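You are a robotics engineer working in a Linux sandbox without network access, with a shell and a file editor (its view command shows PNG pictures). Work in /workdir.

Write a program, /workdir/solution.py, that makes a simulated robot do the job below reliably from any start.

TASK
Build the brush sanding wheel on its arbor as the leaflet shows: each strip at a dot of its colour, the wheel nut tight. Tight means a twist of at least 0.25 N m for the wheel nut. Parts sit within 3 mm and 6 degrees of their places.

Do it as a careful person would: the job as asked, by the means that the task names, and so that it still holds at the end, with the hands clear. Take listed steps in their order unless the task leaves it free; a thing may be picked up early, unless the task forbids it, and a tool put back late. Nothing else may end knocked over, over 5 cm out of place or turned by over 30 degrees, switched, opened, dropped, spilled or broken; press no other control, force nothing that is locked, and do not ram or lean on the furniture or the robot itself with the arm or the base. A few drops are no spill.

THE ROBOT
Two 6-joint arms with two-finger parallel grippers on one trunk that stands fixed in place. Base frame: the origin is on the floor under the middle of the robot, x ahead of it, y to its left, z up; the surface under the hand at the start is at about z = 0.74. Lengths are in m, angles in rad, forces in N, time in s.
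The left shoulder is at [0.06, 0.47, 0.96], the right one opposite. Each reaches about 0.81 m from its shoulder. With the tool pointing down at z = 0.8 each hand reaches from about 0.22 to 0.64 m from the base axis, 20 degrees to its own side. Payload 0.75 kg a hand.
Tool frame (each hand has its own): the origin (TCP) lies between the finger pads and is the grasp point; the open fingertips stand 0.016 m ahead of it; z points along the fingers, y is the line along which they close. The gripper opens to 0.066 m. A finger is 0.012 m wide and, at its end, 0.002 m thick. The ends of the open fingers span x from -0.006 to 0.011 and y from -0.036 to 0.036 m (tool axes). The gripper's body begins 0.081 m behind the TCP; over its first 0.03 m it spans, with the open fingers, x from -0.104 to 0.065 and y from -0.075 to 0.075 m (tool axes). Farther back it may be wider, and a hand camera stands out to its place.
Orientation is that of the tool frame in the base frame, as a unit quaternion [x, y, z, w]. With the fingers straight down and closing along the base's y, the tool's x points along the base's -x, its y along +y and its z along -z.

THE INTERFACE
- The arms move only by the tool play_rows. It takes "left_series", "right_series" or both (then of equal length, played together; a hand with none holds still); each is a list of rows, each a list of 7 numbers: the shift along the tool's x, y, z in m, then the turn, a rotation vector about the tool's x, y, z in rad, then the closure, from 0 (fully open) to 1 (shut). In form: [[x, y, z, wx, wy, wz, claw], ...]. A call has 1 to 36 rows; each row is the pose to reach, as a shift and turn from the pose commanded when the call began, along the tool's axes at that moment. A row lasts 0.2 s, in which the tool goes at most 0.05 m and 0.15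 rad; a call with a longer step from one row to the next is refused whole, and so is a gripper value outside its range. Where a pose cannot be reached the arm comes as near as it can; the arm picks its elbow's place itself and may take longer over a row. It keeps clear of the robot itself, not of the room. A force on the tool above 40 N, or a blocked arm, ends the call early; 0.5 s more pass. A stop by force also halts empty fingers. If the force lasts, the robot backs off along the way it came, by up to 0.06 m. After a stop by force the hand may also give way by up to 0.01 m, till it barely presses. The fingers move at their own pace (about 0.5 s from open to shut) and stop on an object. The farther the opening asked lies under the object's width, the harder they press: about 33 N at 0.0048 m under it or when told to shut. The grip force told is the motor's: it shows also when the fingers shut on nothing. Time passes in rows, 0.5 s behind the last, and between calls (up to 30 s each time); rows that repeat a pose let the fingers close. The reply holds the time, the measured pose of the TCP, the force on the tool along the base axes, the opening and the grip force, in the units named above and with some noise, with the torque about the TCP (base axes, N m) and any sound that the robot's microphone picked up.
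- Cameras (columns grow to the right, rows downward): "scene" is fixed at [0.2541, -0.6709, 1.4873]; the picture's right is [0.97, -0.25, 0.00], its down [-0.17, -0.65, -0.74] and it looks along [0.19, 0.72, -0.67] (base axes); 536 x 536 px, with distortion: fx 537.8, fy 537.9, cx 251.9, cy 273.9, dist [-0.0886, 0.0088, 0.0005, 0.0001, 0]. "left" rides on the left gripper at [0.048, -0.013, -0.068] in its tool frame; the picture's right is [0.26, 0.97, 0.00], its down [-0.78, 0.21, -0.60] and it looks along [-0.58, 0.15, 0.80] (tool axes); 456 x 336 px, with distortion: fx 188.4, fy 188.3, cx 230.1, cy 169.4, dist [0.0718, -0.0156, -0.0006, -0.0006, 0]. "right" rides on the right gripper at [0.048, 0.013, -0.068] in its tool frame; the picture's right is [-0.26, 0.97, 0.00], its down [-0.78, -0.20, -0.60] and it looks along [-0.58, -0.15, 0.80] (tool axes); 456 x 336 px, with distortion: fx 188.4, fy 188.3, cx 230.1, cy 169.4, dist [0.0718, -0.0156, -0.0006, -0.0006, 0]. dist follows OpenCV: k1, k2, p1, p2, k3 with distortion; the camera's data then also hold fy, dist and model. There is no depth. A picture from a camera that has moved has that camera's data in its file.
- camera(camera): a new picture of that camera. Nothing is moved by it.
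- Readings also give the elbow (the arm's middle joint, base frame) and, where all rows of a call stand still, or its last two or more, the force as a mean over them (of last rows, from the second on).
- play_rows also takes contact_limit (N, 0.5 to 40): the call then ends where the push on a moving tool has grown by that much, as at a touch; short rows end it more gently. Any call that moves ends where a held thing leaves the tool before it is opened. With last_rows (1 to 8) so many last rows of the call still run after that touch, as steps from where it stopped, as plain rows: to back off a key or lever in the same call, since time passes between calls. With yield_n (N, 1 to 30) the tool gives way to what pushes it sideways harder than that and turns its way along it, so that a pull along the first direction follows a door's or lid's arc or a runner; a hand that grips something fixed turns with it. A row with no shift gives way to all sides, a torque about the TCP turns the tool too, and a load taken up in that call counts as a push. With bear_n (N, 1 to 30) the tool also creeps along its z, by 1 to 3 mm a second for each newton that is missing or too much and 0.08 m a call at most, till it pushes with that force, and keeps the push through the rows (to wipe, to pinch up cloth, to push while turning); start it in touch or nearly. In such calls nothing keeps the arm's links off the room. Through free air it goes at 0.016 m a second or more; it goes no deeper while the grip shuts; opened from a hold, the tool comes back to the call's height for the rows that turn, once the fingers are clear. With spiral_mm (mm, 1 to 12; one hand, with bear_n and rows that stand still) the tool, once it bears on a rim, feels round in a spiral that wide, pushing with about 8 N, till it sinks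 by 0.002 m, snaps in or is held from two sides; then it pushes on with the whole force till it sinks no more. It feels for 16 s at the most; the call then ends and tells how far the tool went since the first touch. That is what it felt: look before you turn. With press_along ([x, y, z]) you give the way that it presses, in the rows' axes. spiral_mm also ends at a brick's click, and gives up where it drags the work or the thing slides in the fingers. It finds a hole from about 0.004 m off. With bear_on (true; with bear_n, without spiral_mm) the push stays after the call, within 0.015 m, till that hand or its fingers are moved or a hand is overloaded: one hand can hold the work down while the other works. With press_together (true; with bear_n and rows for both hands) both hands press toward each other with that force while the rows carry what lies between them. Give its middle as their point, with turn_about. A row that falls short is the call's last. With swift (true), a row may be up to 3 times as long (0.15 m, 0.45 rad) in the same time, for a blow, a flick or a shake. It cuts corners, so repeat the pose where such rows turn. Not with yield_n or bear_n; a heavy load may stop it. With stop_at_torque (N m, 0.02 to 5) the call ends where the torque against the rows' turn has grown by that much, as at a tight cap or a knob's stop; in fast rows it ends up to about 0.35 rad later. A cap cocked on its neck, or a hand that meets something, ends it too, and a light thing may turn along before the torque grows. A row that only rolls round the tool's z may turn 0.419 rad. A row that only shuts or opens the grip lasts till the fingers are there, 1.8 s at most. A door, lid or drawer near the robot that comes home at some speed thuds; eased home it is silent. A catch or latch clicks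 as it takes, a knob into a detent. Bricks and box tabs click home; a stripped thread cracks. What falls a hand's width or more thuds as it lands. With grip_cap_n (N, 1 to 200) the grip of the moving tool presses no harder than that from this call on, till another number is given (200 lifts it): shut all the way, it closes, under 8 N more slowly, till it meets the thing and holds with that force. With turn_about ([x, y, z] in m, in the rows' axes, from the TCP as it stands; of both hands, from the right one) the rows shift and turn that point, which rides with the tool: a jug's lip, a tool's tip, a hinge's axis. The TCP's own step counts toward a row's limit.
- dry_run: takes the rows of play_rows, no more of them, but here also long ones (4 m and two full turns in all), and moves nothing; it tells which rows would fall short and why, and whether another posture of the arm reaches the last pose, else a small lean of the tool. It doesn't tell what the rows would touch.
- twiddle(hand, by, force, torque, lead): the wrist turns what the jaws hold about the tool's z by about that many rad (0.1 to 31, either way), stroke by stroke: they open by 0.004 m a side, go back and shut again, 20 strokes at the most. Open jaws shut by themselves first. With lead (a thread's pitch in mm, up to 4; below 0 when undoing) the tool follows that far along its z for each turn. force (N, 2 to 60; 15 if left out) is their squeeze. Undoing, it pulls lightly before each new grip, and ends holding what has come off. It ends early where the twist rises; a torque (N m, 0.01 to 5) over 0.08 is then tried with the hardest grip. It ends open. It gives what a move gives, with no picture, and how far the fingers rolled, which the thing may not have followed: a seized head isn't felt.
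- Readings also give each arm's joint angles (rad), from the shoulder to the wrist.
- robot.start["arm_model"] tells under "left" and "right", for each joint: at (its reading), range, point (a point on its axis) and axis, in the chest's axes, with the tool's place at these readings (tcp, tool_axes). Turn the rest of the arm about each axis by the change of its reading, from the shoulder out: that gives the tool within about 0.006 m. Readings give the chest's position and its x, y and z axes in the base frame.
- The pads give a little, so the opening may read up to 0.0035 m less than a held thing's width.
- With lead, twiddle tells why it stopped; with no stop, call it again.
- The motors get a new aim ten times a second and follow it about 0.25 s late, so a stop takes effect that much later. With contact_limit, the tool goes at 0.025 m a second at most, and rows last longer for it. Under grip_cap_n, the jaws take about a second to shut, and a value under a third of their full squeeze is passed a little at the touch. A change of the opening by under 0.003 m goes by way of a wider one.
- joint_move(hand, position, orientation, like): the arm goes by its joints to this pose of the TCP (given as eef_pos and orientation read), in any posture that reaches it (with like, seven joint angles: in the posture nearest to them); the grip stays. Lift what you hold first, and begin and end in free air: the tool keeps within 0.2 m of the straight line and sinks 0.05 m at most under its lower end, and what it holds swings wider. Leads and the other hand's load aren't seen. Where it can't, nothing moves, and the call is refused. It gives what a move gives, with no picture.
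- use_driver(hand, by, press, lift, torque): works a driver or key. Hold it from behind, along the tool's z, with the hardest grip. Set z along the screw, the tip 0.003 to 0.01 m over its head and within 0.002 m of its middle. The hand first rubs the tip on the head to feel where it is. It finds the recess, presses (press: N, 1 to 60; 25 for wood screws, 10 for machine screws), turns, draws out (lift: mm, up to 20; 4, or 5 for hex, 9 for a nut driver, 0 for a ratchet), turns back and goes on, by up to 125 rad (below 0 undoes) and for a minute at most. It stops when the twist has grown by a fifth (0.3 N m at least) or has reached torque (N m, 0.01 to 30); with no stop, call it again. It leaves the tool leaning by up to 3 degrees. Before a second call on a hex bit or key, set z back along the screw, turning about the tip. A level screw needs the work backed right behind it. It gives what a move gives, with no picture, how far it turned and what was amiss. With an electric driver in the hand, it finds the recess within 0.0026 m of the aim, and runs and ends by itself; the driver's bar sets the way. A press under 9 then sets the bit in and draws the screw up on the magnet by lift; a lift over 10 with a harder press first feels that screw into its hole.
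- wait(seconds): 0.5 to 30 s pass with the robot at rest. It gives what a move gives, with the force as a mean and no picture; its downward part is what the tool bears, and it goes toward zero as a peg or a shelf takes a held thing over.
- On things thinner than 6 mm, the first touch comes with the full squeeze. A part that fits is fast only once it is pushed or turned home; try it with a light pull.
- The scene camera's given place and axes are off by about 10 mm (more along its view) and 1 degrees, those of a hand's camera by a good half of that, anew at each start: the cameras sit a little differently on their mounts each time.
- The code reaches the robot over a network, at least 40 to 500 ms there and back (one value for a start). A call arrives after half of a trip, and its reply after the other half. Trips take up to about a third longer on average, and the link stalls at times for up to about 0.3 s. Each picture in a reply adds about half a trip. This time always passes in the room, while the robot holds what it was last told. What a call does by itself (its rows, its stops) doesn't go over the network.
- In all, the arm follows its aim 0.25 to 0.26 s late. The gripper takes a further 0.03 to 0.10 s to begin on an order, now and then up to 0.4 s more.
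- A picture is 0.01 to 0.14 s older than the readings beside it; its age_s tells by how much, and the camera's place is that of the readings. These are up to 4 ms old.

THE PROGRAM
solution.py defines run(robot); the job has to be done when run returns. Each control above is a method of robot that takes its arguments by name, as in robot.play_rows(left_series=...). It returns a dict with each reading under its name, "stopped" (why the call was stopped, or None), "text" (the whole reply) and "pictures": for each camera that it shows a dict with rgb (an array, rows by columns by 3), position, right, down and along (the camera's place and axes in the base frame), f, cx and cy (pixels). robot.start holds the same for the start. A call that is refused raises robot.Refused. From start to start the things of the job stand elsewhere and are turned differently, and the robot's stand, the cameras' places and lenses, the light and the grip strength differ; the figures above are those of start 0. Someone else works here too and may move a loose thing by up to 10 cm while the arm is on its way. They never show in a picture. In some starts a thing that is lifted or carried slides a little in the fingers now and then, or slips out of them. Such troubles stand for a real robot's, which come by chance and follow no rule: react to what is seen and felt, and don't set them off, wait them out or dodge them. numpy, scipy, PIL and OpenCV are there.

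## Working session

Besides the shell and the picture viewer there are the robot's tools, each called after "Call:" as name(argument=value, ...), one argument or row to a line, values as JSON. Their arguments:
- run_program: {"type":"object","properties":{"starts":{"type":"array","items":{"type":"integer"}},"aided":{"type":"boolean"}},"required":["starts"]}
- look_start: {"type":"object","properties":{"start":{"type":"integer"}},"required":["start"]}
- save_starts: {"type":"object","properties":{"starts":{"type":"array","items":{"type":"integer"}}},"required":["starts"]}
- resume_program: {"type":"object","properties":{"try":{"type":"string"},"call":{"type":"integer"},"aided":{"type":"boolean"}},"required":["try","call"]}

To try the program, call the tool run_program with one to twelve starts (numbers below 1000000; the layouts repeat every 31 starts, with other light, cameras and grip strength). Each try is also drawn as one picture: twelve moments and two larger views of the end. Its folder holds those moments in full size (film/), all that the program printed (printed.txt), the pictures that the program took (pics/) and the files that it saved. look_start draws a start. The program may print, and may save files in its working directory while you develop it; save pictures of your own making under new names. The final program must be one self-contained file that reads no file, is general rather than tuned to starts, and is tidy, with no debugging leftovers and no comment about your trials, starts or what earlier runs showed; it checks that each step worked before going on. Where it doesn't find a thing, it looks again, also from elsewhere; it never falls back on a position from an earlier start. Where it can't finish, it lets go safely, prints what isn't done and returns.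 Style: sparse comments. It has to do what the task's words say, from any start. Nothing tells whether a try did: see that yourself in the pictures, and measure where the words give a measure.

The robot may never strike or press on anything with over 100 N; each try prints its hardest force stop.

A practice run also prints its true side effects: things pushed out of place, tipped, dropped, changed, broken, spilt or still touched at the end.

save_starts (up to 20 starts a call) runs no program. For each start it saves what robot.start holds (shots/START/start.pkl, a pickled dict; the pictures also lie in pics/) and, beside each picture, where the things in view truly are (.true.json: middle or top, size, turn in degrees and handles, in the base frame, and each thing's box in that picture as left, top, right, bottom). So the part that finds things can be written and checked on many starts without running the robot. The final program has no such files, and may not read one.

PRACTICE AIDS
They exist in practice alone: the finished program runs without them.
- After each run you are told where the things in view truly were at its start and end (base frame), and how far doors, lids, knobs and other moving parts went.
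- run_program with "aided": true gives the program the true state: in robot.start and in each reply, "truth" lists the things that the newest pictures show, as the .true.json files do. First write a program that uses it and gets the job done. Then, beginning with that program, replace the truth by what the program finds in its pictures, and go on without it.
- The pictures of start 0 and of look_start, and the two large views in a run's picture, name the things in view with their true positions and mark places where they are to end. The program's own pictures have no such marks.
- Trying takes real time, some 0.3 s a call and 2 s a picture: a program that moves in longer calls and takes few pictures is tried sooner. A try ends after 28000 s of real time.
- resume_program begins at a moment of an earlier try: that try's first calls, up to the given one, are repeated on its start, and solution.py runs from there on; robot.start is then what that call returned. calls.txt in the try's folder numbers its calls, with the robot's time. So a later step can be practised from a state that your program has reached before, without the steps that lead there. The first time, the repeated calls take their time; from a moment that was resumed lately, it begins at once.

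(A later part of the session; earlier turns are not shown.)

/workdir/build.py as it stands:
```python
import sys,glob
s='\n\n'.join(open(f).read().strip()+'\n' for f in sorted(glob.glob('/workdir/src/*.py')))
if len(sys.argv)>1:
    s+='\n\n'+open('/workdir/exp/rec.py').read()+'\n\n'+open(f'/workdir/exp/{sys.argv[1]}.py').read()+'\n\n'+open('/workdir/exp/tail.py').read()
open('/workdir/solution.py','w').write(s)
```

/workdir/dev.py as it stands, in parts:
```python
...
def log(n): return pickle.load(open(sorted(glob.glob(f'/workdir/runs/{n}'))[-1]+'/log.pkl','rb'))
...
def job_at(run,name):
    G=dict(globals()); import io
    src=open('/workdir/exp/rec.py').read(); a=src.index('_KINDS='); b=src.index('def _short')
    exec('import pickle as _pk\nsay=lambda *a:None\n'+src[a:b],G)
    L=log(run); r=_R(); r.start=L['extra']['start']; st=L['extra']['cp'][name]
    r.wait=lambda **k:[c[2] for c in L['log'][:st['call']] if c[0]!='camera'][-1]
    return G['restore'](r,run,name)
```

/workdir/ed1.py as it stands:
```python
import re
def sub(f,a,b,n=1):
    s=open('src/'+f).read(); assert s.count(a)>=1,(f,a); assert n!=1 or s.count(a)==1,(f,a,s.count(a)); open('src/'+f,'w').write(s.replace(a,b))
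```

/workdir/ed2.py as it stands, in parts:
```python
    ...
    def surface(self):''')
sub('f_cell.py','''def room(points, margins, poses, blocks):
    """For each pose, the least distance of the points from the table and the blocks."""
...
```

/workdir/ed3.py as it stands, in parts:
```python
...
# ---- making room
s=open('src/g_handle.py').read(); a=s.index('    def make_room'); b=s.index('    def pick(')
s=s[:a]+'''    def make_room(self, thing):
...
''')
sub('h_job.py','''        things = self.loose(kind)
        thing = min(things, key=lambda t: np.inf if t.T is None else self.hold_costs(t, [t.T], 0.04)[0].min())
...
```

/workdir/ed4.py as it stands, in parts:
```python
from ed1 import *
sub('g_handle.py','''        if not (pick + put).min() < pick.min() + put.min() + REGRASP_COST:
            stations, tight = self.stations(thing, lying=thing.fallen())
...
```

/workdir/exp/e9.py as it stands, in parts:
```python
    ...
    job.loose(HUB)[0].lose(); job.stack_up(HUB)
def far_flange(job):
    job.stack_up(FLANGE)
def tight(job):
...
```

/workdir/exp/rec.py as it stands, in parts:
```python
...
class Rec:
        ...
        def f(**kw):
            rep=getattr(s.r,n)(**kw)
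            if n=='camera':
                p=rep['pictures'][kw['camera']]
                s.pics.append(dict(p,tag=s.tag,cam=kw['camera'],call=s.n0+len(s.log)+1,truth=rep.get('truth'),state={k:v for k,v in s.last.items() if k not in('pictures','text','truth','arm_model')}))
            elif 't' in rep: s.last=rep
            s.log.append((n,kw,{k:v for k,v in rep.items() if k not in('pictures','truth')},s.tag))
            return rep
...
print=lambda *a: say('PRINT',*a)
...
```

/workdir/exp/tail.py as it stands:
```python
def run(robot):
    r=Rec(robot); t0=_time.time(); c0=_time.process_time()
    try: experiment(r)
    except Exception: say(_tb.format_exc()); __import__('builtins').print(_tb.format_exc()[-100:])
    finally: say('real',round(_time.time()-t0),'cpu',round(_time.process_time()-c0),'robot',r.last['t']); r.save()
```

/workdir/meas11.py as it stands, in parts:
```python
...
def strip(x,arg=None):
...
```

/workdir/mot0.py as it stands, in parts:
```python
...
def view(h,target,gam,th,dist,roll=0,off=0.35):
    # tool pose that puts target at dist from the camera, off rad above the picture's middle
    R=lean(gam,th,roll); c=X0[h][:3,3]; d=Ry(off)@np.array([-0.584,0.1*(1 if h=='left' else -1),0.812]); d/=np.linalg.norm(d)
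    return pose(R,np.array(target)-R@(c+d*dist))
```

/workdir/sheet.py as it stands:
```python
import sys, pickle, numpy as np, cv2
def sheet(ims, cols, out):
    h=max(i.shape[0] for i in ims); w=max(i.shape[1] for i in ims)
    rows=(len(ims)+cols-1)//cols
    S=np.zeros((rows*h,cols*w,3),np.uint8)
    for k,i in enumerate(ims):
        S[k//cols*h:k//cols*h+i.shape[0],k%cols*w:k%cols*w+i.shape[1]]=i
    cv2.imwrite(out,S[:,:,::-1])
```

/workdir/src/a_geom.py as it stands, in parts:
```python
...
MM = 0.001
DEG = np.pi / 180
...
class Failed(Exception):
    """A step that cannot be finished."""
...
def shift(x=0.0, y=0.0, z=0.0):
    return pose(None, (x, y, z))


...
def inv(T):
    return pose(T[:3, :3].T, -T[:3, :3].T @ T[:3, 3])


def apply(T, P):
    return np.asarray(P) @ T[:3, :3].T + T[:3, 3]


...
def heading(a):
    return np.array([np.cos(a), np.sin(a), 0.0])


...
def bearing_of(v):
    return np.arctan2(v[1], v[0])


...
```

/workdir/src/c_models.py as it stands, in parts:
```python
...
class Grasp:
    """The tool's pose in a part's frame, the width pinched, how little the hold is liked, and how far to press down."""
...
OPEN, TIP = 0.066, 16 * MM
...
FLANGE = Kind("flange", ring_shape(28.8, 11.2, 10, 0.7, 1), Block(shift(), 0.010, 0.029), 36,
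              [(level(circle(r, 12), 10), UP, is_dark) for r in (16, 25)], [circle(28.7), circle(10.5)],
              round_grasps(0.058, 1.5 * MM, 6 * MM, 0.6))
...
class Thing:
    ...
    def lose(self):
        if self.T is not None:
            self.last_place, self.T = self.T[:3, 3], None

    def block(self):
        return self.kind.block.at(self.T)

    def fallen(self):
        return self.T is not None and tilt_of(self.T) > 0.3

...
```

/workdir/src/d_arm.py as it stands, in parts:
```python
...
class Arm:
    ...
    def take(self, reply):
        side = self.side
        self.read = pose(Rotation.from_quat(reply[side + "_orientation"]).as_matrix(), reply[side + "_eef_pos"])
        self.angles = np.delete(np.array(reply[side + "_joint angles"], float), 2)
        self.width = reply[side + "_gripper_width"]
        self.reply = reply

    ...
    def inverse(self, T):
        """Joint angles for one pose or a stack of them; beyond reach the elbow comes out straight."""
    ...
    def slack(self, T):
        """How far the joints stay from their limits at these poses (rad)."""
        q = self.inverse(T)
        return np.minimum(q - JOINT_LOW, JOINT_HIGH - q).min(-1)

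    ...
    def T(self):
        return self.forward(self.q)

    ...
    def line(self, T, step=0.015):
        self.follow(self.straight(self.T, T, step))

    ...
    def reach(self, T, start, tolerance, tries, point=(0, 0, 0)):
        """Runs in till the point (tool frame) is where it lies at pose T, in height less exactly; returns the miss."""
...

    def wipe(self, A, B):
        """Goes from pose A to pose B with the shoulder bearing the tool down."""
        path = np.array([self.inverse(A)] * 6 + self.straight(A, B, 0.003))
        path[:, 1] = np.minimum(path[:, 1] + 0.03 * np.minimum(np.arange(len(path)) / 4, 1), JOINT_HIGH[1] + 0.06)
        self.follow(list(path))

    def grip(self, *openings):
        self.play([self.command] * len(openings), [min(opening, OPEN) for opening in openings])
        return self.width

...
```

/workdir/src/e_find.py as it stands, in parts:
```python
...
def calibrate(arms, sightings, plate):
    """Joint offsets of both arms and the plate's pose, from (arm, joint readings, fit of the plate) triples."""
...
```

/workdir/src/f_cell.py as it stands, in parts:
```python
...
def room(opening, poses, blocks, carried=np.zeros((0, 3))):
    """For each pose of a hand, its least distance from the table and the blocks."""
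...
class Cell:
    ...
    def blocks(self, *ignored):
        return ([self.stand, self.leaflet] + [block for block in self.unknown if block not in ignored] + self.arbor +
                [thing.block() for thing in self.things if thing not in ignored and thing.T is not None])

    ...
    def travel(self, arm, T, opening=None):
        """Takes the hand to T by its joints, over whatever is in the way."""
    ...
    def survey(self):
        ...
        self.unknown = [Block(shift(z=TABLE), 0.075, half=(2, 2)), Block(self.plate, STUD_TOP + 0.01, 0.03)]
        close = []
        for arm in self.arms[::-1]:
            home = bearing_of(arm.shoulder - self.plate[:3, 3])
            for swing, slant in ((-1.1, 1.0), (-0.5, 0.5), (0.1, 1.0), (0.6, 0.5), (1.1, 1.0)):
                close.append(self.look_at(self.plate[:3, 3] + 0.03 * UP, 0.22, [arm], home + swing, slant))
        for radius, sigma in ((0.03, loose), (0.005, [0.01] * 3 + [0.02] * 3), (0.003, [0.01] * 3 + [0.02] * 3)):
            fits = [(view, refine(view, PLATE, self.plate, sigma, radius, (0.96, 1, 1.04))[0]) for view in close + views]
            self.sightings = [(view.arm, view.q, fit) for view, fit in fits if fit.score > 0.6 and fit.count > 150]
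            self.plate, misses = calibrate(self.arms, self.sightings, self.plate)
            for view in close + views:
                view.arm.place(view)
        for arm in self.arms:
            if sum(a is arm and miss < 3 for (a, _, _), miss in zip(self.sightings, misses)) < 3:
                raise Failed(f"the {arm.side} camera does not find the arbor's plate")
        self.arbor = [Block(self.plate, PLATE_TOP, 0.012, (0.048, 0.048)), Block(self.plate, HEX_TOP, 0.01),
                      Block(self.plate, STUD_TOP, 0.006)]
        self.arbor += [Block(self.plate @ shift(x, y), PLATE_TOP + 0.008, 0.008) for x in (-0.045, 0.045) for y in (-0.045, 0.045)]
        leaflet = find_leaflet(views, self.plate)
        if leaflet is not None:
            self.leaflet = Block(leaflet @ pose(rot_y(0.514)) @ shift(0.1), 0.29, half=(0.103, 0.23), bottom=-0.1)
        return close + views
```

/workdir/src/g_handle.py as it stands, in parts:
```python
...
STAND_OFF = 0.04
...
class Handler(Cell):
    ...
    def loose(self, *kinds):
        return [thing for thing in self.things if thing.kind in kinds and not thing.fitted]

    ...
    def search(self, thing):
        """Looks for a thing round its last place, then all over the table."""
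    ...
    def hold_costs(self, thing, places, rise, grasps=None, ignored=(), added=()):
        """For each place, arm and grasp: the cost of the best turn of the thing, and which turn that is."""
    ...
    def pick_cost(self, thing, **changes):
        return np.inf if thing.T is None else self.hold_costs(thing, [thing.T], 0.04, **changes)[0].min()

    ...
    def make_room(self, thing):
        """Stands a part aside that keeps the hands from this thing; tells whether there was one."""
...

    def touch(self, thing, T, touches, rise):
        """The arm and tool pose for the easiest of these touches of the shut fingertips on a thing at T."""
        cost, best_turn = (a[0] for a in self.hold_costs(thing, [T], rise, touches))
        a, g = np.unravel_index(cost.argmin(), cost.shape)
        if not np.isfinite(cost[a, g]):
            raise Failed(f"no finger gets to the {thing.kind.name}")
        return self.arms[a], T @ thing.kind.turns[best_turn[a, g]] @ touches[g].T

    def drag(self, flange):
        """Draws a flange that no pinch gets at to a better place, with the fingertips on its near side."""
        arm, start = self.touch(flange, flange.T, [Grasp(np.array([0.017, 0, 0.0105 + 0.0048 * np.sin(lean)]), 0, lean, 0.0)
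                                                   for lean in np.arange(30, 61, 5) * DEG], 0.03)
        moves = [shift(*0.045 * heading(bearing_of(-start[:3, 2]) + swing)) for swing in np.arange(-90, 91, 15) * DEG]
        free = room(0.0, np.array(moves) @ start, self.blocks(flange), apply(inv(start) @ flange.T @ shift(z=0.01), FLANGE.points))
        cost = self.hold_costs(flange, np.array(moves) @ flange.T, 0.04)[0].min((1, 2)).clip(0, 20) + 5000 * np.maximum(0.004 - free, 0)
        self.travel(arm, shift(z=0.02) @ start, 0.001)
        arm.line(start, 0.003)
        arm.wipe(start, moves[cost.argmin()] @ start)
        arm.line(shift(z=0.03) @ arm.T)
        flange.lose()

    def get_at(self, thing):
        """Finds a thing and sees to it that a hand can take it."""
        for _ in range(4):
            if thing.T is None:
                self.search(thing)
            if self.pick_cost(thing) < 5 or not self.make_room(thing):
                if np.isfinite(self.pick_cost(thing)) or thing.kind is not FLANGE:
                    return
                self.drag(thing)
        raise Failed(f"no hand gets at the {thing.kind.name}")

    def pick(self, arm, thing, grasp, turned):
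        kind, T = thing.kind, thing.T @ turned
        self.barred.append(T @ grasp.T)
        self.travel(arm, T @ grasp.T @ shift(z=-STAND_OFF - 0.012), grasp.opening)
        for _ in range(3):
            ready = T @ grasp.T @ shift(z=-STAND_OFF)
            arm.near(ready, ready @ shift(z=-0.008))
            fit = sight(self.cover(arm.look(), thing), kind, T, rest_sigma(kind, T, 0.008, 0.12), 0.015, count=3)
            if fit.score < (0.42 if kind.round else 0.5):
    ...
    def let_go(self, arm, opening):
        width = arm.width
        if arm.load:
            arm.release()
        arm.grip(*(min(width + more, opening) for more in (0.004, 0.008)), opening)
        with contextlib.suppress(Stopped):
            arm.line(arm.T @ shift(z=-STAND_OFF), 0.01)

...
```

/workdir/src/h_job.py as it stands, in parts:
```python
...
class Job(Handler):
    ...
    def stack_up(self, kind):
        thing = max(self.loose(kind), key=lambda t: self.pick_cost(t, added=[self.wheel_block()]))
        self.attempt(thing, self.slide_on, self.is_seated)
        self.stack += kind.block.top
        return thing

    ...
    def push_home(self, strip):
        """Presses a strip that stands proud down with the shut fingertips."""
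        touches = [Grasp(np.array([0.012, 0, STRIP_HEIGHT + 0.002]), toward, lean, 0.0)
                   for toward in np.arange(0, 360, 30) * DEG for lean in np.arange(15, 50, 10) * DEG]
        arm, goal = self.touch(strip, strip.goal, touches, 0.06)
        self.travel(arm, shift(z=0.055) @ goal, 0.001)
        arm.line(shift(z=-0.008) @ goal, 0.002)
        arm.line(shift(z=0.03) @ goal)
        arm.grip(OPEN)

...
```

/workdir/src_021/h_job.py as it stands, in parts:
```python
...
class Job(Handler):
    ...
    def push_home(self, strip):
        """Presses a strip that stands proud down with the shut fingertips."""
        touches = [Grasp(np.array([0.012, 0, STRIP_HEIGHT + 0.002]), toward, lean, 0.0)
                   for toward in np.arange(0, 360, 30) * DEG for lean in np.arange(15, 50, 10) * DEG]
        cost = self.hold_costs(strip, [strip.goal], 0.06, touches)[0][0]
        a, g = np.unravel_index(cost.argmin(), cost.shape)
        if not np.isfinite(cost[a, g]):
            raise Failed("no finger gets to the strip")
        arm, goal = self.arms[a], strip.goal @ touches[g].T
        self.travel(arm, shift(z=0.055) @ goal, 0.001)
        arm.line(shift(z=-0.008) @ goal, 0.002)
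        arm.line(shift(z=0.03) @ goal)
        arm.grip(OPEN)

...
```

Call:
resume_program(
  try="021_start1",
  call=468,
  aided=true,
)

```text
start 1: the program ran to its end; ended at 1764 s after 286 calls; force stops 0; side effects: none; picture: runs/030_start1/film.png
truly, at the start (base frame, m): spacer collar middle [0.258, 0.111, 0.748], turned -56.0 degrees; flange middle [0.713, 0.277, 0.745], turned -107.0 degrees; flange middle [0.425, 0.116, 0.745], turned 68.0 degrees; slotted hub middle [0.543, -0.167, 0.77], turned -50.0 degrees; coarse brush strip middle [0.424, 0.357, 0.778], turned -82.0 degrees; coarse brush strip middle [0.464, 0.362, 0.778], turned -82.0 degrees; coarse brush strip middle [0.503, 0.368, 0.778], turned -82.0 degrees; coarse brush strip middle [0.543, 0.373, 0.778], turned -82.0 degrees; coarse brush strip middle [0.582, 0.378, 0.778], turned -82.0 degrees; coarse brush strip middle [0.622, 0.383, 0.778], turned -82.0 degrees; fine brush strip middle [0.459, -0.29, 0.778], turned -96.0 degrees; fine brush strip middle [0.499, -0.294, 0.778], turned -96.0 degrees; fine brush strip middle [0.539, -0.299, 0.778], turned -96.0 degrees; fine brush strip middle [0.579, -0.303, 0.778], turned -96.0 degrees; fine brush strip middle [0.619, -0.307, 0.778], turned -96.0 degrees; fine brush strip middle [0.658, -0.311, 0.778], turned -96.0 degrees
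truly, at the end (base frame, m): flange middle [0.797, 0.325, 0.745], turned -120.0 degrees; slotted hub middle [0.525, 0.032, 0.81], turned -89.0 degrees; coarse brush strip middle [0.525, -0.015, 0.81], turned -89.0 degrees; coarse brush strip middle [0.565, 0.056, 0.81], turned 31.0 degrees; coarse brush strip middle [0.524, 0.079, 0.81], turned 91.0 degrees; coarse brush strip middle [0.566, 0.009, 0.81], turned -29.0 degrees; coarse brush strip middle [0.484, 0.008, 0.81], turned -149.0 degrees; coarse brush strip middle [0.484, 0.055, 0.81], turned 151.0 degrees; fine brush strip middle [0.478, 0.031, 0.81], turned -180.0 degrees; fine brush strip middle [0.501, 0.072, 0.81], turned 121.0 degrees; fine brush strip middle [0.548, 0.073, 0.81], turned 60.0 degrees; fine brush strip middle [0.502, -0.009, 0.81], turned -120.0 degrees; fine brush strip middle [0.572, 0.032, 0.81], turned 1.0 degrees; fine brush strip middle [0.548, -0.009, 0.81], turned -61.0 degrees; wheel nut middle [0.427, -0.105, 0.752], turned 99.0 degrees; coarse strip rack middle [0.523, 0.371, 0.752], turned -82.0 degrees
led(f"the {thing.kind.name} could not be fitted")
<run_path>.Failed: the flange could not be fitted
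```

```bash
cd /workdir && grep "spotted\|PRINT" runs/030_start1/out.txt | cut -c1-120 | head -16; cat > m35.py <<'E'
from dev import *
job=job_at('030_start1','resumed')
L=log('030_start1')
a=job.arms[0]; k=0
for i,(n,kw,rep,tag) in enumerate(L['log']):
    if tag=='drag' and k<12:
        k+=1; a.take(rep); T=a.T
        print(i,len(kw.get('left_series',[])),apply(T,[0.0048,0,TIP])*1000,round(np.arccos(-T[2,2])/DEG), a.q, rep['left_wrist_force'])
E
python3 m35.py; python3 - <<'E'
from dev import *
L=log('030_start1')
for p in L['pics'][:14:3]: print([ (t['name'],t.get('middle')) for t in p['truth'] if 'flange' in t['name']] if p['truth'] and isinstance(p['truth'],list) else str(p['truth'])[:200])
E
```

```text
PRINT Trying again: the flange is not where it was.
     spotted 3 (array([791.1, 306.7, 742.7]), 'up', array([-0.,  0., 10.]), 'x', array([10., -0., -0.]))
     spotted 3 (array([792.3, 306.3, 742.6]), 'up', array([-0.,  0., 10.]), 'x', array([10.,  0., -0.]))
     spotted 3 (array([792.8, 307.6, 743. ]), 'up', array([ 0.,  0., 10.]), 'x', array([10.,  0.,  0.]))
     spotted 3 (array([793.5, 310.4, 742.6]), 'up', array([ 0.,  0., 10.]), 'x', array([10., -0.,  0.]))
PRINT Trying again: no hand gets at the flange.
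     spotted 3 (array([793.4, 311. , 742.7]), 'up', array([ 0.,  0., 10.]), 'x', array([10.,  0.,  0.]))
     spotted 3 (array([793.5, 313.1, 743. ]), 'up', array([ 0.,  0., 10.]), 'x', array([10.,  0.,  0.]))
     spotted 3 (array([793.8, 313.4, 742.4]), 'up', array([ 0.,  0., 10.]), 'x', array([10.,  0.,  0.]))
     spotted 3 (array([793.9, 314.5, 742.6]), 'up', array([ 0.,  0., 10.]), 'x', array([10.,  0.,  0.]))
PRINT Trying again: no hand gets at the flange.
     spotted 3 (array([794.4, 315.7, 742.6]), 'up', array([-0.,  0., 10.]), 'x', array([10.,  0., -0.]))
     spotted 3 (array([794.8, 317. , 742.8]), 'up', array([ 0.,  0., 10.]), 'x', array([10.,  0.,  0.]))
     spotted 3 (array([795.5, 319. , 742.6]), 'up', array([ 0.,  0., 10.]), 'x', array([10., -0.,  0.]))
     spotted 3 (array([796.8, 325.5, 742.8]), 'up', array([ 0.,  0., 10.]), 'x', array([10., -0.,  0.]))
PRINT Trying again: no hand gets at the flange.
12 25 [774.641 316.876 772.953] 55 [ 0.118  1.136  0.878  1.045  0.381 -1.25 ] [1.6, -0.5, 3.5]
13 9 [773.818 315.997 747.453] 55 [ 0.119  1.196  0.842  1.08   0.375 -1.285] [-12.6, 0.7, 8.5]
14 22 [812.84  353.807 818.497] 60 [ 0.049  1.218  0.594  0.892  0.507 -1.112] [-17.2, -1.2, 5.1]
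15 3 [815.074 354.394 857.283] 60 [ 0.049  1.158  0.59   0.817  0.538 -1.033] [25.3, -0.6, -8.9]
22 18 [773.985 312.611 768.833] 50 [ 0.18   1.132  0.845  0.415  0.322 -0.5  ] [-8.0, 0.1, 3.2]
23 7 [772.307 311.899 747.699] 50 [ 0.181  1.173  0.835  0.457  0.297 -0.543] [-15.8, 1.2, 7.1]
24 22 [790.861 353.322 757.034] 50 [ 0.107  1.215  0.718  0.506  0.386 -0.628] [-16.5, -0.3, 5.0]
25 3 [793.067 353.893 794.268] 51 [ 0.105  1.146  0.733  0.458  0.43  -0.579] [13.8, 0.3, -8.7]
32 18 [773.858 314.419 766.74 ] 50 [ 0.176  1.137  0.838  0.425  0.332 -0.509] [-19.5, 1.6, 5.6]
33 7 [773.324 314.45  748.124] 50 [ 0.176  1.177  0.821  0.449  0.313 -0.533] [-15.5, 0.9, 7.6]
34 22 [792.388 354.952 759.876] 51 [ 0.101  1.217  0.706  0.519  0.398 -0.641] [-19.9, 0.2, 5.3]
35 3 [795.233 355.428 799.295] 51 [ 0.101  1.144  0.725  0.467  0.434 -0.587] [23.3, -0.5, -10.8]
[('flange', None)]
[('flange', None)]
[('flange', None)]
[('flange', None)]
[('flange', None)]
```

```bash
cd /workdir && cat > m37.py <<'E'
from dev import *
self=job_at('030_start1','resumed')
flange=self.loose(FLANGE)[0]; flange.T=shift(0.7911,0.3067,0.7377)
for dz in (0,0.0023):
  flange.T=shift(z=dz)@flange.T
  arm, start = self.touch(flange, flange.T, [Grasp(np.array([0.017, 0, 0.0105 + 0.0048 * np.sin(lean)]), 0, lean, 0.0) for lean in np.arange(30, 61, 5) * DEG], 0.03)
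  print(arm.inverse(start),bearing_of(-start[:3,2])/DEG,np.arccos(-start[2,2])/DEG,room(0.0,start[None],self.blocks(flange)))
  sw=np.arange(-90, 91, 15)
  moves = [shift(*0.045 * heading(bearing_of(arm.shoulder-start[:3, 3]) + swing)) for swing in sw * DEG]
  free = room(0.0, np.array(moves) @ start, self.blocks(flange), apply(inv(start) @ flange.T @ shift(z=0.01), FLANGE.points))
  cost = self.hold_costs(flange, np.array(moves) @ flange.T, 0.04)[0].min((1, 2))
  print(np.c_[sw,free*1000,cost,arm.slack(np.array(moves)@start)])
print(self.leaflet.T[:3,3],[ (t.kind.name,t.T[:3,3]) for t in self.things if t.T is not None and not t.fitted])
E
python3 m37.py
```

```text
[ 0.294  1.168  0.898 -1.062  0.275  1.218] 180.0 54.99999999999999 [0.001]
[[-90.      7.7       inf  -0.038]
 [-75.     -3.657     inf  -0.061]
 [-60.    -11.199   7.93   -0.065]
 [-45.    -11.199   7.345  -0.055]
 [-30.    -11.199   6.708  -0.038]
 [-15.    -11.199   6.133  -0.019]
 [  0.    -11.199   5.983  -0.001]
 [ 15.     -3.628   6.071   0.015]
 [ 30.      4.364   6.422   0.028]
 [ 45.      4.364   6.947   0.041]
 [ 60.      4.364   9.633   0.055]
 [ 75.      0.447     inf   0.012]
 [ 90.     -7.639     inf  -0.04 ]]
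[ 0.3    1.158  0.97  -1.623  0.259  1.778] 180.0 59.99999999999998 [0.001]
[[-90.      3.329     inf  -0.059]
 [-75.     -3.705     inf  -0.043]
 [-60.    -12.973   6.406  -0.017]
 [-45.    -15.329   5.623   0.011]
 [-30.    -15.329   4.762   0.038]
 [-15.    -15.329   4.209   0.059]
 [  0.    -15.083   4.038   0.075]
 [ 15.     -3.646   4.535   0.084]
 [ 30.     -2.216   4.75    0.087]
 [ 45.     -2.216   5.21    0.086]
 [ 60.     -2.216   9.425   0.057]
 [ 75.      0.452     inf   0.018]
 [ 90.     -4.425     inf  -0.029]]
[0.762 0.008 0.691] [('flange', array([0.791, 0.307, 0.74 ])), ('wheel nut', array([ 0.428, -0.106,  0.739])), ('rack', array([0.523, 0.372, 0.74 ])), ('rack', array([ 0.561, -0.3  ,  0.74 ]))]
```

```bash
cd /workdir && python3 - <<'E'
from ed1 import sub
sub('g_handle.py',"for lean in np.arange(30, 61, 5) * DEG], 0.03)","for lean in np.arange(30, 56, 5) * DEG], 0.03)")
sub('g_handle.py',"heading(bearing_of(-start[:3, 2]) + swing)) for swing in np.arange(-90, 91, 15) * DEG]","heading(bearing_of(arm.shoulder - start[:3, 3]) + swing)) for swing in np.arange(-45, 46, 15) * DEG]")
sub('g_handle.py',".clip(0, 20) + 5000 * np.maximum(0.004 - free, 0)",".clip(0, 20) + 1000 * np.maximum(0.004 - free, 0)")
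s=open('/workdir/exp/e9.py').read()
s=s.replace("def far_flange(job):\n    job.stack_up(FLANGE)","def far_flange(job):\n    f=job.loose(FLANGE)[0]; f.lose(); job.get_at(f); job.stack_up(FLANGE)")
open('/workdir/exp/e9.py','w').write(s)
E
python3 build.py e9
```

```text
(no output)
```

Call:
resume_program(
  try="021_start1",
  call=468,
  aided=true,
)

```text
start 1: the program ran to its end; ended at 1272 s after 43 calls; force stops 0; side effects: none; picture: runs/031_start1/film.png
truly, at the start (base frame, m): spacer collar middle [0.258, 0.111, 0.748], turned -56.0 degrees; flange middle [0.713, 0.277, 0.745], turned -107.0 degrees; flange middle [0.425, 0.116, 0.745], turned 68.0 degrees; slotted hub middle [0.543, -0.167, 0.77], turned -50.0 degrees; coarse brush strip middle [0.424, 0.357, 0.778], turned -82.0 degrees; coarse brush strip middle [0.464, 0.362, 0.778], turned -82.0 degrees; coarse brush strip middle [0.503, 0.368, 0.778], turned -82.0 degrees; coarse brush strip middle [0.543, 0.373, 0.778], turned -82.0 degrees; coarse brush strip middle [0.582, 0.378, 0.778], turned -82.0 degrees; coarse brush strip middle [0.622, 0.383, 0.778], turned -82.0 degrees; fine brush strip middle [0.459, -0.29, 0.778], turned -96.0 degrees; fine brush strip middle [0.499, -0.294, 0.778], turned -96.0 degrees; fine brush strip middle [0.539, -0.299, 0.778], turned -96.0 degrees; fine brush strip middle [0.579, -0.303, 0.778], turned -96.0 degrees; fine brush strip middle [0.619, -0.307, 0.778], turned -96.0 degrees; fine brush strip middle [0.658, -0.311, 0.778], turned -96.0 degrees
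truly, at the end (base frame, m): flange middle [0.793, 0.304, 0.745], turned -108.0 degrees; slotted hub middle [0.525, 0.032, 0.81], turned -89.0 degrees; coarse brush strip middle [0.525, -0.015, 0.81], turned -89.0 degrees; coarse brush strip middle [0.565, 0.056, 0.81], turned 31.0 degrees; coarse brush strip middle [0.524, 0.079, 0.81], turned 91.0 degrees; coarse brush strip middle [0.566, 0.009, 0.81], turned -29.0 degrees; coarse brush strip middle [0.484, 0.008, 0.81], turned -149.0 degrees; coarse brush strip middle [0.484, 0.055, 0.81], turned 151.0 degrees; fine brush strip middle [0.478, 0.031, 0.81], turned -180.0 degrees; fine brush strip middle [0.501, 0.072, 0.81], turned 121.0 degrees; fine brush strip middle [0.548, 0.073, 0.81], turned 60.0 degrees; fine brush strip middle [0.502, -0.009, 0.81], turned -120.0 degrees; fine brush strip middle [0.572, 0.032, 0.81], turned 1.0 degrees; fine brush strip middle [0.548, -0.009, 0.81], turned -61.0 degrees; wheel nut middle [0.427, -0.105, 0.752], turned 99.0 degrees; coarse strip rack middle [0.523, 0.371, 0.752], turned -82.0 degrees
aise Failed(f"no hand gets at the {thing.kind.name}")
<run_path>.Failed: no hand gets at the flange
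```

```bash
cd /workdir; sed -i 's/030_start1/031_start1/g' m35.py && python3 m35.py; python3 - <<'E'
from dev import *
L=log('031_start1')
for p in L['pics'][:14:3]: print([ {k:v for k,v in t.items() if k not in('box','name')} for t in p['truth'] if 'flange' in t['name']])
E
```

```text
9 10 [772.726 305.669 771.711] 55 [ 0.296  1.121  0.912 -0.985  0.294  1.145] [1.5, -0.3, 3.9]
10 8 [771.656 305.043 749.98 ] 55 [ 0.296  1.166  0.897 -1.065  0.275  1.224] [-5.4, 1.6, 7.1]
11 22 [727.39  295.386 737.61 ] 54 [ 0.339  1.055  1.179 -1.612  0.277  1.814] [14.1, -3.7, -12.1]
12 3 [731.22  292.386 776.979] 55 [ 0.342  0.977  1.199 -1.482  0.279  1.681] [12.8, -4.7, -12.8]
19 10 [774.462 303.456 771.15 ] 55 [ 0.298  1.131  0.894 -0.971  0.297  1.131] [0.4, -1.5, 4.3]
20 8 [772.565 304.31  748.899] 55 [ 0.297  1.174  0.885 -1.053  0.278  1.208] [-12.3, 5.6, 7.8]
21 22 [728.385 294.761 737.397] 54 [ 0.338  1.058  1.174 -1.616  0.272  1.822] [13.7, -2.7, -12.8]
22 3 [732.186 291.1   776.762] 55 [ 0.341  0.98   1.193 -1.474  0.273  1.681] [12.5, -4.6, -12.3]
29 11 [773.933 305.333 770.024] 55 [ 0.296  1.13   0.899 -0.974  0.296  1.13 ] [-0.8, 0.1, 5.7]
30 8 [772.279 305.566 748.202] 55 [ 0.297  1.174  0.887 -1.066  0.281  1.221] [-6.7, 2.0, 6.8]
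31 22 [728.05  294.16  737.643] 55 [ 0.341  1.058  1.175 -1.623  0.28   1.826] [14.3, -3.1, -12.6]
32 3 [731.719 291.116 776.593] 55 [ 0.343  0.981  1.194 -1.474  0.28   1.68 ] [13.6, -5.4, -12.7]
[{'centre': [0.792, 0.304, 0.745], 'size': [0.058, 0.058, 0.01], 'yaw': -109.0, 'tilt': 0, 'foot_top_z': [0.74, 0.75]}]
[{'centre': [0.793, 0.304, 0.745], 'size': [0.058, 0.058, 0.01], 'yaw': -109.0, 'tilt': 0, 'foot_top_z': [0.74, 0.75]}]
[{'centre': [0.792, 0.304, 0.745], 'size': [0.058, 0.058, 0.01], 'yaw': -109.0, 'tilt': 0, 'foot_top_z': [0.74, 0.75]}]
[{'centre': [0.793, 0.304, 0.745], 'size': [0.058, 0.058, 0.01], 'yaw': -109.0, 'tilt': 0, 'foot_top_z': [0.74, 0.75]}]
```

```bash
cd /workdir && python3 - <<'E'
from ed1 import sub
import re
s=open('src/g_handle.py').read()
a=s.index('    def drag(self, flange):'); b=s.index('    def get_at')
s=s[:a]+'''    def drag(self, ring):
        """Draws a ring that is too far off for a full pinch nearer, by a pinch short of its middle."""
        radius = ring.kind.block.radius
        arm, start = self.touch(ring, ring.T, [Grasp(np.array([short * radius, 0, 0.009]), 0, lean, 2 * radius, 10 * short)
                                               for short in (0.1, 0.2, 0.3, 0.4, 0.5) for lean in np.arange(35, 56, 5) * DEG], 0.03)
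        home = bearing_of(arm.shoulder - start[:3, 3])
        moves = np.array([shift(*0.045 * heading(home + swing)) for swing in np.arange(-45, 46, 15) * DEG])
        free = room(OPEN, moves @ start, self.blocks(ring), apply(inv(start) @ ring.T @ shift(z=0.01), ring.kind.points))
        cost = self.hold_costs(ring, moves @ ring.T, 0.04)[0].min((1, 2)).clip(0, 20) + 1000 * np.maximum(0.004 - free, 0)
        self.travel(arm, start @ shift(z=-STAND_OFF), OPEN)
        with contextlib.suppress(Stopped):
            arm.reach(start, start @ shift(z=-0.02), 2 * MM, 2)
        arm.grip(0)
        arm.line(moves[cost.argmin()] @ start, 0.003)
        self.let_go(arm, OPEN)
        ring.lose()

'''+s[b:]
open('src/g_handle.py','w').write(s)
sub('g_handle.py','or thing.kind is not FLANGE:','or not thing.kind.round or thing.fallen():')
sub('g_handle.py','''"""The arm and tool pose for the easiest of these touches of the shut fingertips on a thing at T."""''','''"""The arm and tool pose for the easiest of these touches on a thing at T."""''')
s=open('src/d_arm.py').read()
a=s.index('    def wipe('); b=s.index('    def grip(')
open('src/d_arm.py','w').write(s[:a]+s[b:])
E
cat > m37.py <<'E'
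from dev import *
self=job_at('030_start1','resumed')
ring=self.loose(FLANGE)[0]; ring.T=shift(0.7911,0.3067,0.7377); radius=0.029
G=[Grasp(np.array([short * radius, 0, 0.009]), 0, lean, 2 * radius, 10 * short) for short in (0.1, 0.2, 0.3, 0.4, 0.5) for lean in np.arange(35, 56, 5) * DEG]
for dz in (0,0.0023):
  ring.T=shift(z=dz)@ring.T
  print(self.hold_costs(ring,[ring.T],0.03,G)[0][0,0].reshape(5,-1))
  for g in G[4::5]:
     T=ring.T@FLANGE.turns@g.T; a=self.arms[0]; k=a.slack(T).argmax(); print(a.inverse(T[k]),room(OPEN,T[k:k+1],self.blocks(ring)))
E
python3 m37.py
```

```text
[[inf inf inf inf inf]
 [inf inf inf inf inf]
 [inf inf inf inf inf]
 [inf inf inf inf inf]
 [inf inf inf inf inf]]
[ 0.18   1.229  0.788  0.686  0.22  -0.772] [0.003]
[ 0.179  1.215  0.819  0.738  0.208 -0.825] [0.003]
[ 0.178  1.201  0.849  0.793  0.197 -0.882] [0.003]
[ 0.291  1.206  0.838 -0.994  0.284  1.146] [-0.005]
[ 0.293  1.192  0.867 -1.04   0.278  1.194] [-0.005]
[[   inf    inf    inf    inf    inf]
 [   inf    inf    inf    inf    inf]
 [   inf    inf    inf    inf    inf]
 [   inf    inf    inf    inf    inf]
 [   inf    inf    inf 10.897    inf]]
[ 0.18   1.224  0.792  0.68   0.221 -0.766] [0.005]
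[ 0.179  1.209  0.823  0.731  0.209 -0.818] [0.005]
[ 0.178  1.195  0.852  0.786  0.198 -0.874] [0.005]
[ 0.291  1.2    0.842 -0.988  0.286  1.139] [-0.005]
[ 0.293  1.187  0.87  -1.033  0.279  1.187] [-0.005]
```

```bash
cd /workdir && python3 - <<'E'
s=open('/workdir/exp/e9.py').read()
s=s.replace("f=job.loose(FLANGE)[0]; f.lose();","JOINT_LOW[4]=0.15; f=job.loose(FLANGE)[0]; f.lose();")
open('/workdir/exp/e9.py','w').write(s)
E
python3 build.py e9
```

```text
(no output)
```

Call:
resume_program(
  try="021_start1",
  call=468,
  aided=true,
)

```text
start 1: the program ran to its end; ended at 1231 s after 21 calls; force stops 0; side effects: none; picture: runs/032_start1/film.png
truly, at the start (base frame, m): spacer collar middle [0.258, 0.111, 0.748], turned -56.0 degrees; flange middle [0.713, 0.277, 0.745], turned -107.0 degrees; flange middle [0.425, 0.116, 0.745], turned 68.0 degrees; slotted hub middle [0.543, -0.167, 0.77], turned -50.0 degrees; coarse brush strip middle [0.424, 0.357, 0.778], turned -82.0 degrees; coarse brush strip middle [0.464, 0.362, 0.778], turned -82.0 degrees; coarse brush strip middle [0.503, 0.368, 0.778], turned -82.0 degrees; coarse brush strip middle [0.543, 0.373, 0.778], turned -82.0 degrees; coarse brush strip middle [0.582, 0.378, 0.778], turned -82.0 degrees; coarse brush strip middle [0.622, 0.383, 0.778], turned -82.0 degrees; fine brush strip middle [0.459, -0.29, 0.778], turned -96.0 degrees; fine brush strip middle [0.499, -0.294, 0.778], turned -96.0 degrees; fine brush strip middle [0.539, -0.299, 0.778], turned -96.0 degrees; fine brush strip middle [0.579, -0.303, 0.778], turned -96.0 degrees; fine brush strip middle [0.619, -0.307, 0.778], turned -96.0 degrees; fine brush strip middle [0.658, -0.311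, 0.778], turned -96.0 degrees
truly, at the end (base frame, m): flange middle [0.809, 0.299, 0.745], turned -112.0 degrees; slotted hub middle [0.525, 0.032, 0.81], turned -89.0 degrees; coarse brush strip middle [0.525, -0.015, 0.81], turned -89.0 degrees; coarse brush strip middle [0.565, 0.056, 0.81], turned 31.0 degrees; coarse brush strip middle [0.524, 0.079, 0.81], turned 91.0 degrees; coarse brush strip middle [0.566, 0.009, 0.81], turned -29.0 degrees; coarse brush strip middle [0.484, 0.008, 0.81], turned -149.0 degrees; coarse brush strip middle [0.484, 0.055, 0.81], turned 151.0 degrees; fine brush strip middle [0.478, 0.031, 0.81], turned -180.0 degrees; fine brush strip middle [0.501, 0.072, 0.81], turned 121.0 degrees; fine brush strip middle [0.548, 0.073, 0.81], turned 60.0 degrees; fine brush strip middle [0.502, -0.009, 0.81], turned -120.0 degrees; fine brush strip middle [0.572, 0.032, 0.81], turned 1.0 degrees; fine brush strip middle [0.548, -0.009, 0.81], turned -61.0 degrees; wheel nut middle [0.427, -0.105, 0.752], turned 99.0 degrees; coarse strip rack middle [0.523, 0.371, 0.752], turned -82.0 degrees
 Failed(f"no finger gets to the {thing.kind.name}")
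<run_path>.Failed: no finger gets to the flange
```

```bash
cd /workdir && python3 - <<'E'
from ed1 import sub
s=open('src/g_handle.py').read()
a=s.index('    def touch(self'); b=s.index('    def pick(self')
s=s[:a]+'''    def get_at(self, thing):
        """Finds a thing, and clears away what hems it in."""
        if thing.T is None:
            self.search(thing)
        for _ in range(3):
            if self.pick_cost(thing) < 5 or not self.make_room(thing):
                break

'''+s[b:]
open('src/g_handle.py','w').write(s)
sub('h_job.py',"""        arm, goal = self.touch(strip, strip.goal, touches, 0.06)
""","""        cost = self.hold_costs(strip, [strip.goal], 0.06, touches)[0][0]
        a, g = np.unravel_index(cost.argmin(), cost.shape)
        if not np.isfinite(cost[a, g]):
            raise Failed(f"no finger gets to the {strip.kind.name}")
        arm, goal = self.arms[a], strip.goal @ touches[g].T
""")
sub('f_cell.py',"""            self.sightings = [(view.arm""","""            sightings = [(view.arm""")
sub('f_cell.py',"calibrate(self.arms, self.sightings, self.plate)","calibrate(self.arms, sightings, self.plate)")
sub('f_cell.py',"zip(self.sightings, misses)","zip(sightings, misses)")
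E
cat exp/full.py; python3 build.py full; cat summ.py
```

```text
_run=run
def experiment(r): _run(r)
import sys,re,glob
for d in sorted(sum((glob.glob(f'/workdir/runs/{a}') for a in sys.argv[1:]),[])):
    L=open(d+'/out.txt').read().split('\n'); cur=['##'+d.split('/')[-1]]; n=0
    for i,l in enumerate(L):
        s=l.strip(); nx=L[i+1].strip() if i+1<len(L) else ''
        if s.startswith('>route'):
            m=re.match(r'= \((\S+) (\w)\w+ g\((.*?)\) \[.*?\] \[(.*?)\] (\w+)',nx)
            if m and (float(m[1])>5.7 or m[3].split(',')[0] in('180','-180')): cur.append('%s%s:%.1f'%(m[2],m[3],float(m[1])))
            elif m and m[5]=='None': cur.append('~')
        if s.startswith('>enter'): n+=1
        if s.startswith('>is_caught') and 'False' in nx: cur.append('NOTCAUGHT')
        for k in ('push_home','make_room','put_aside','search'):
            if s.startswith('>'+k): cur.append(k.upper())
        if s.startswith('PRINT'): cur.append('\n   L%d %s'%(i+1,s[20:130]))
        if s.startswith('== checkpoint'): cur.append(s.split()[2]+('(E%d)'%n if n>1 else '')); n=0
        if re.match(r'\S*(Error|Failed|Refused|Exception)',l): cur.append('\n   '+l[:150])
    print(*cur,'|',L[-2])
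```

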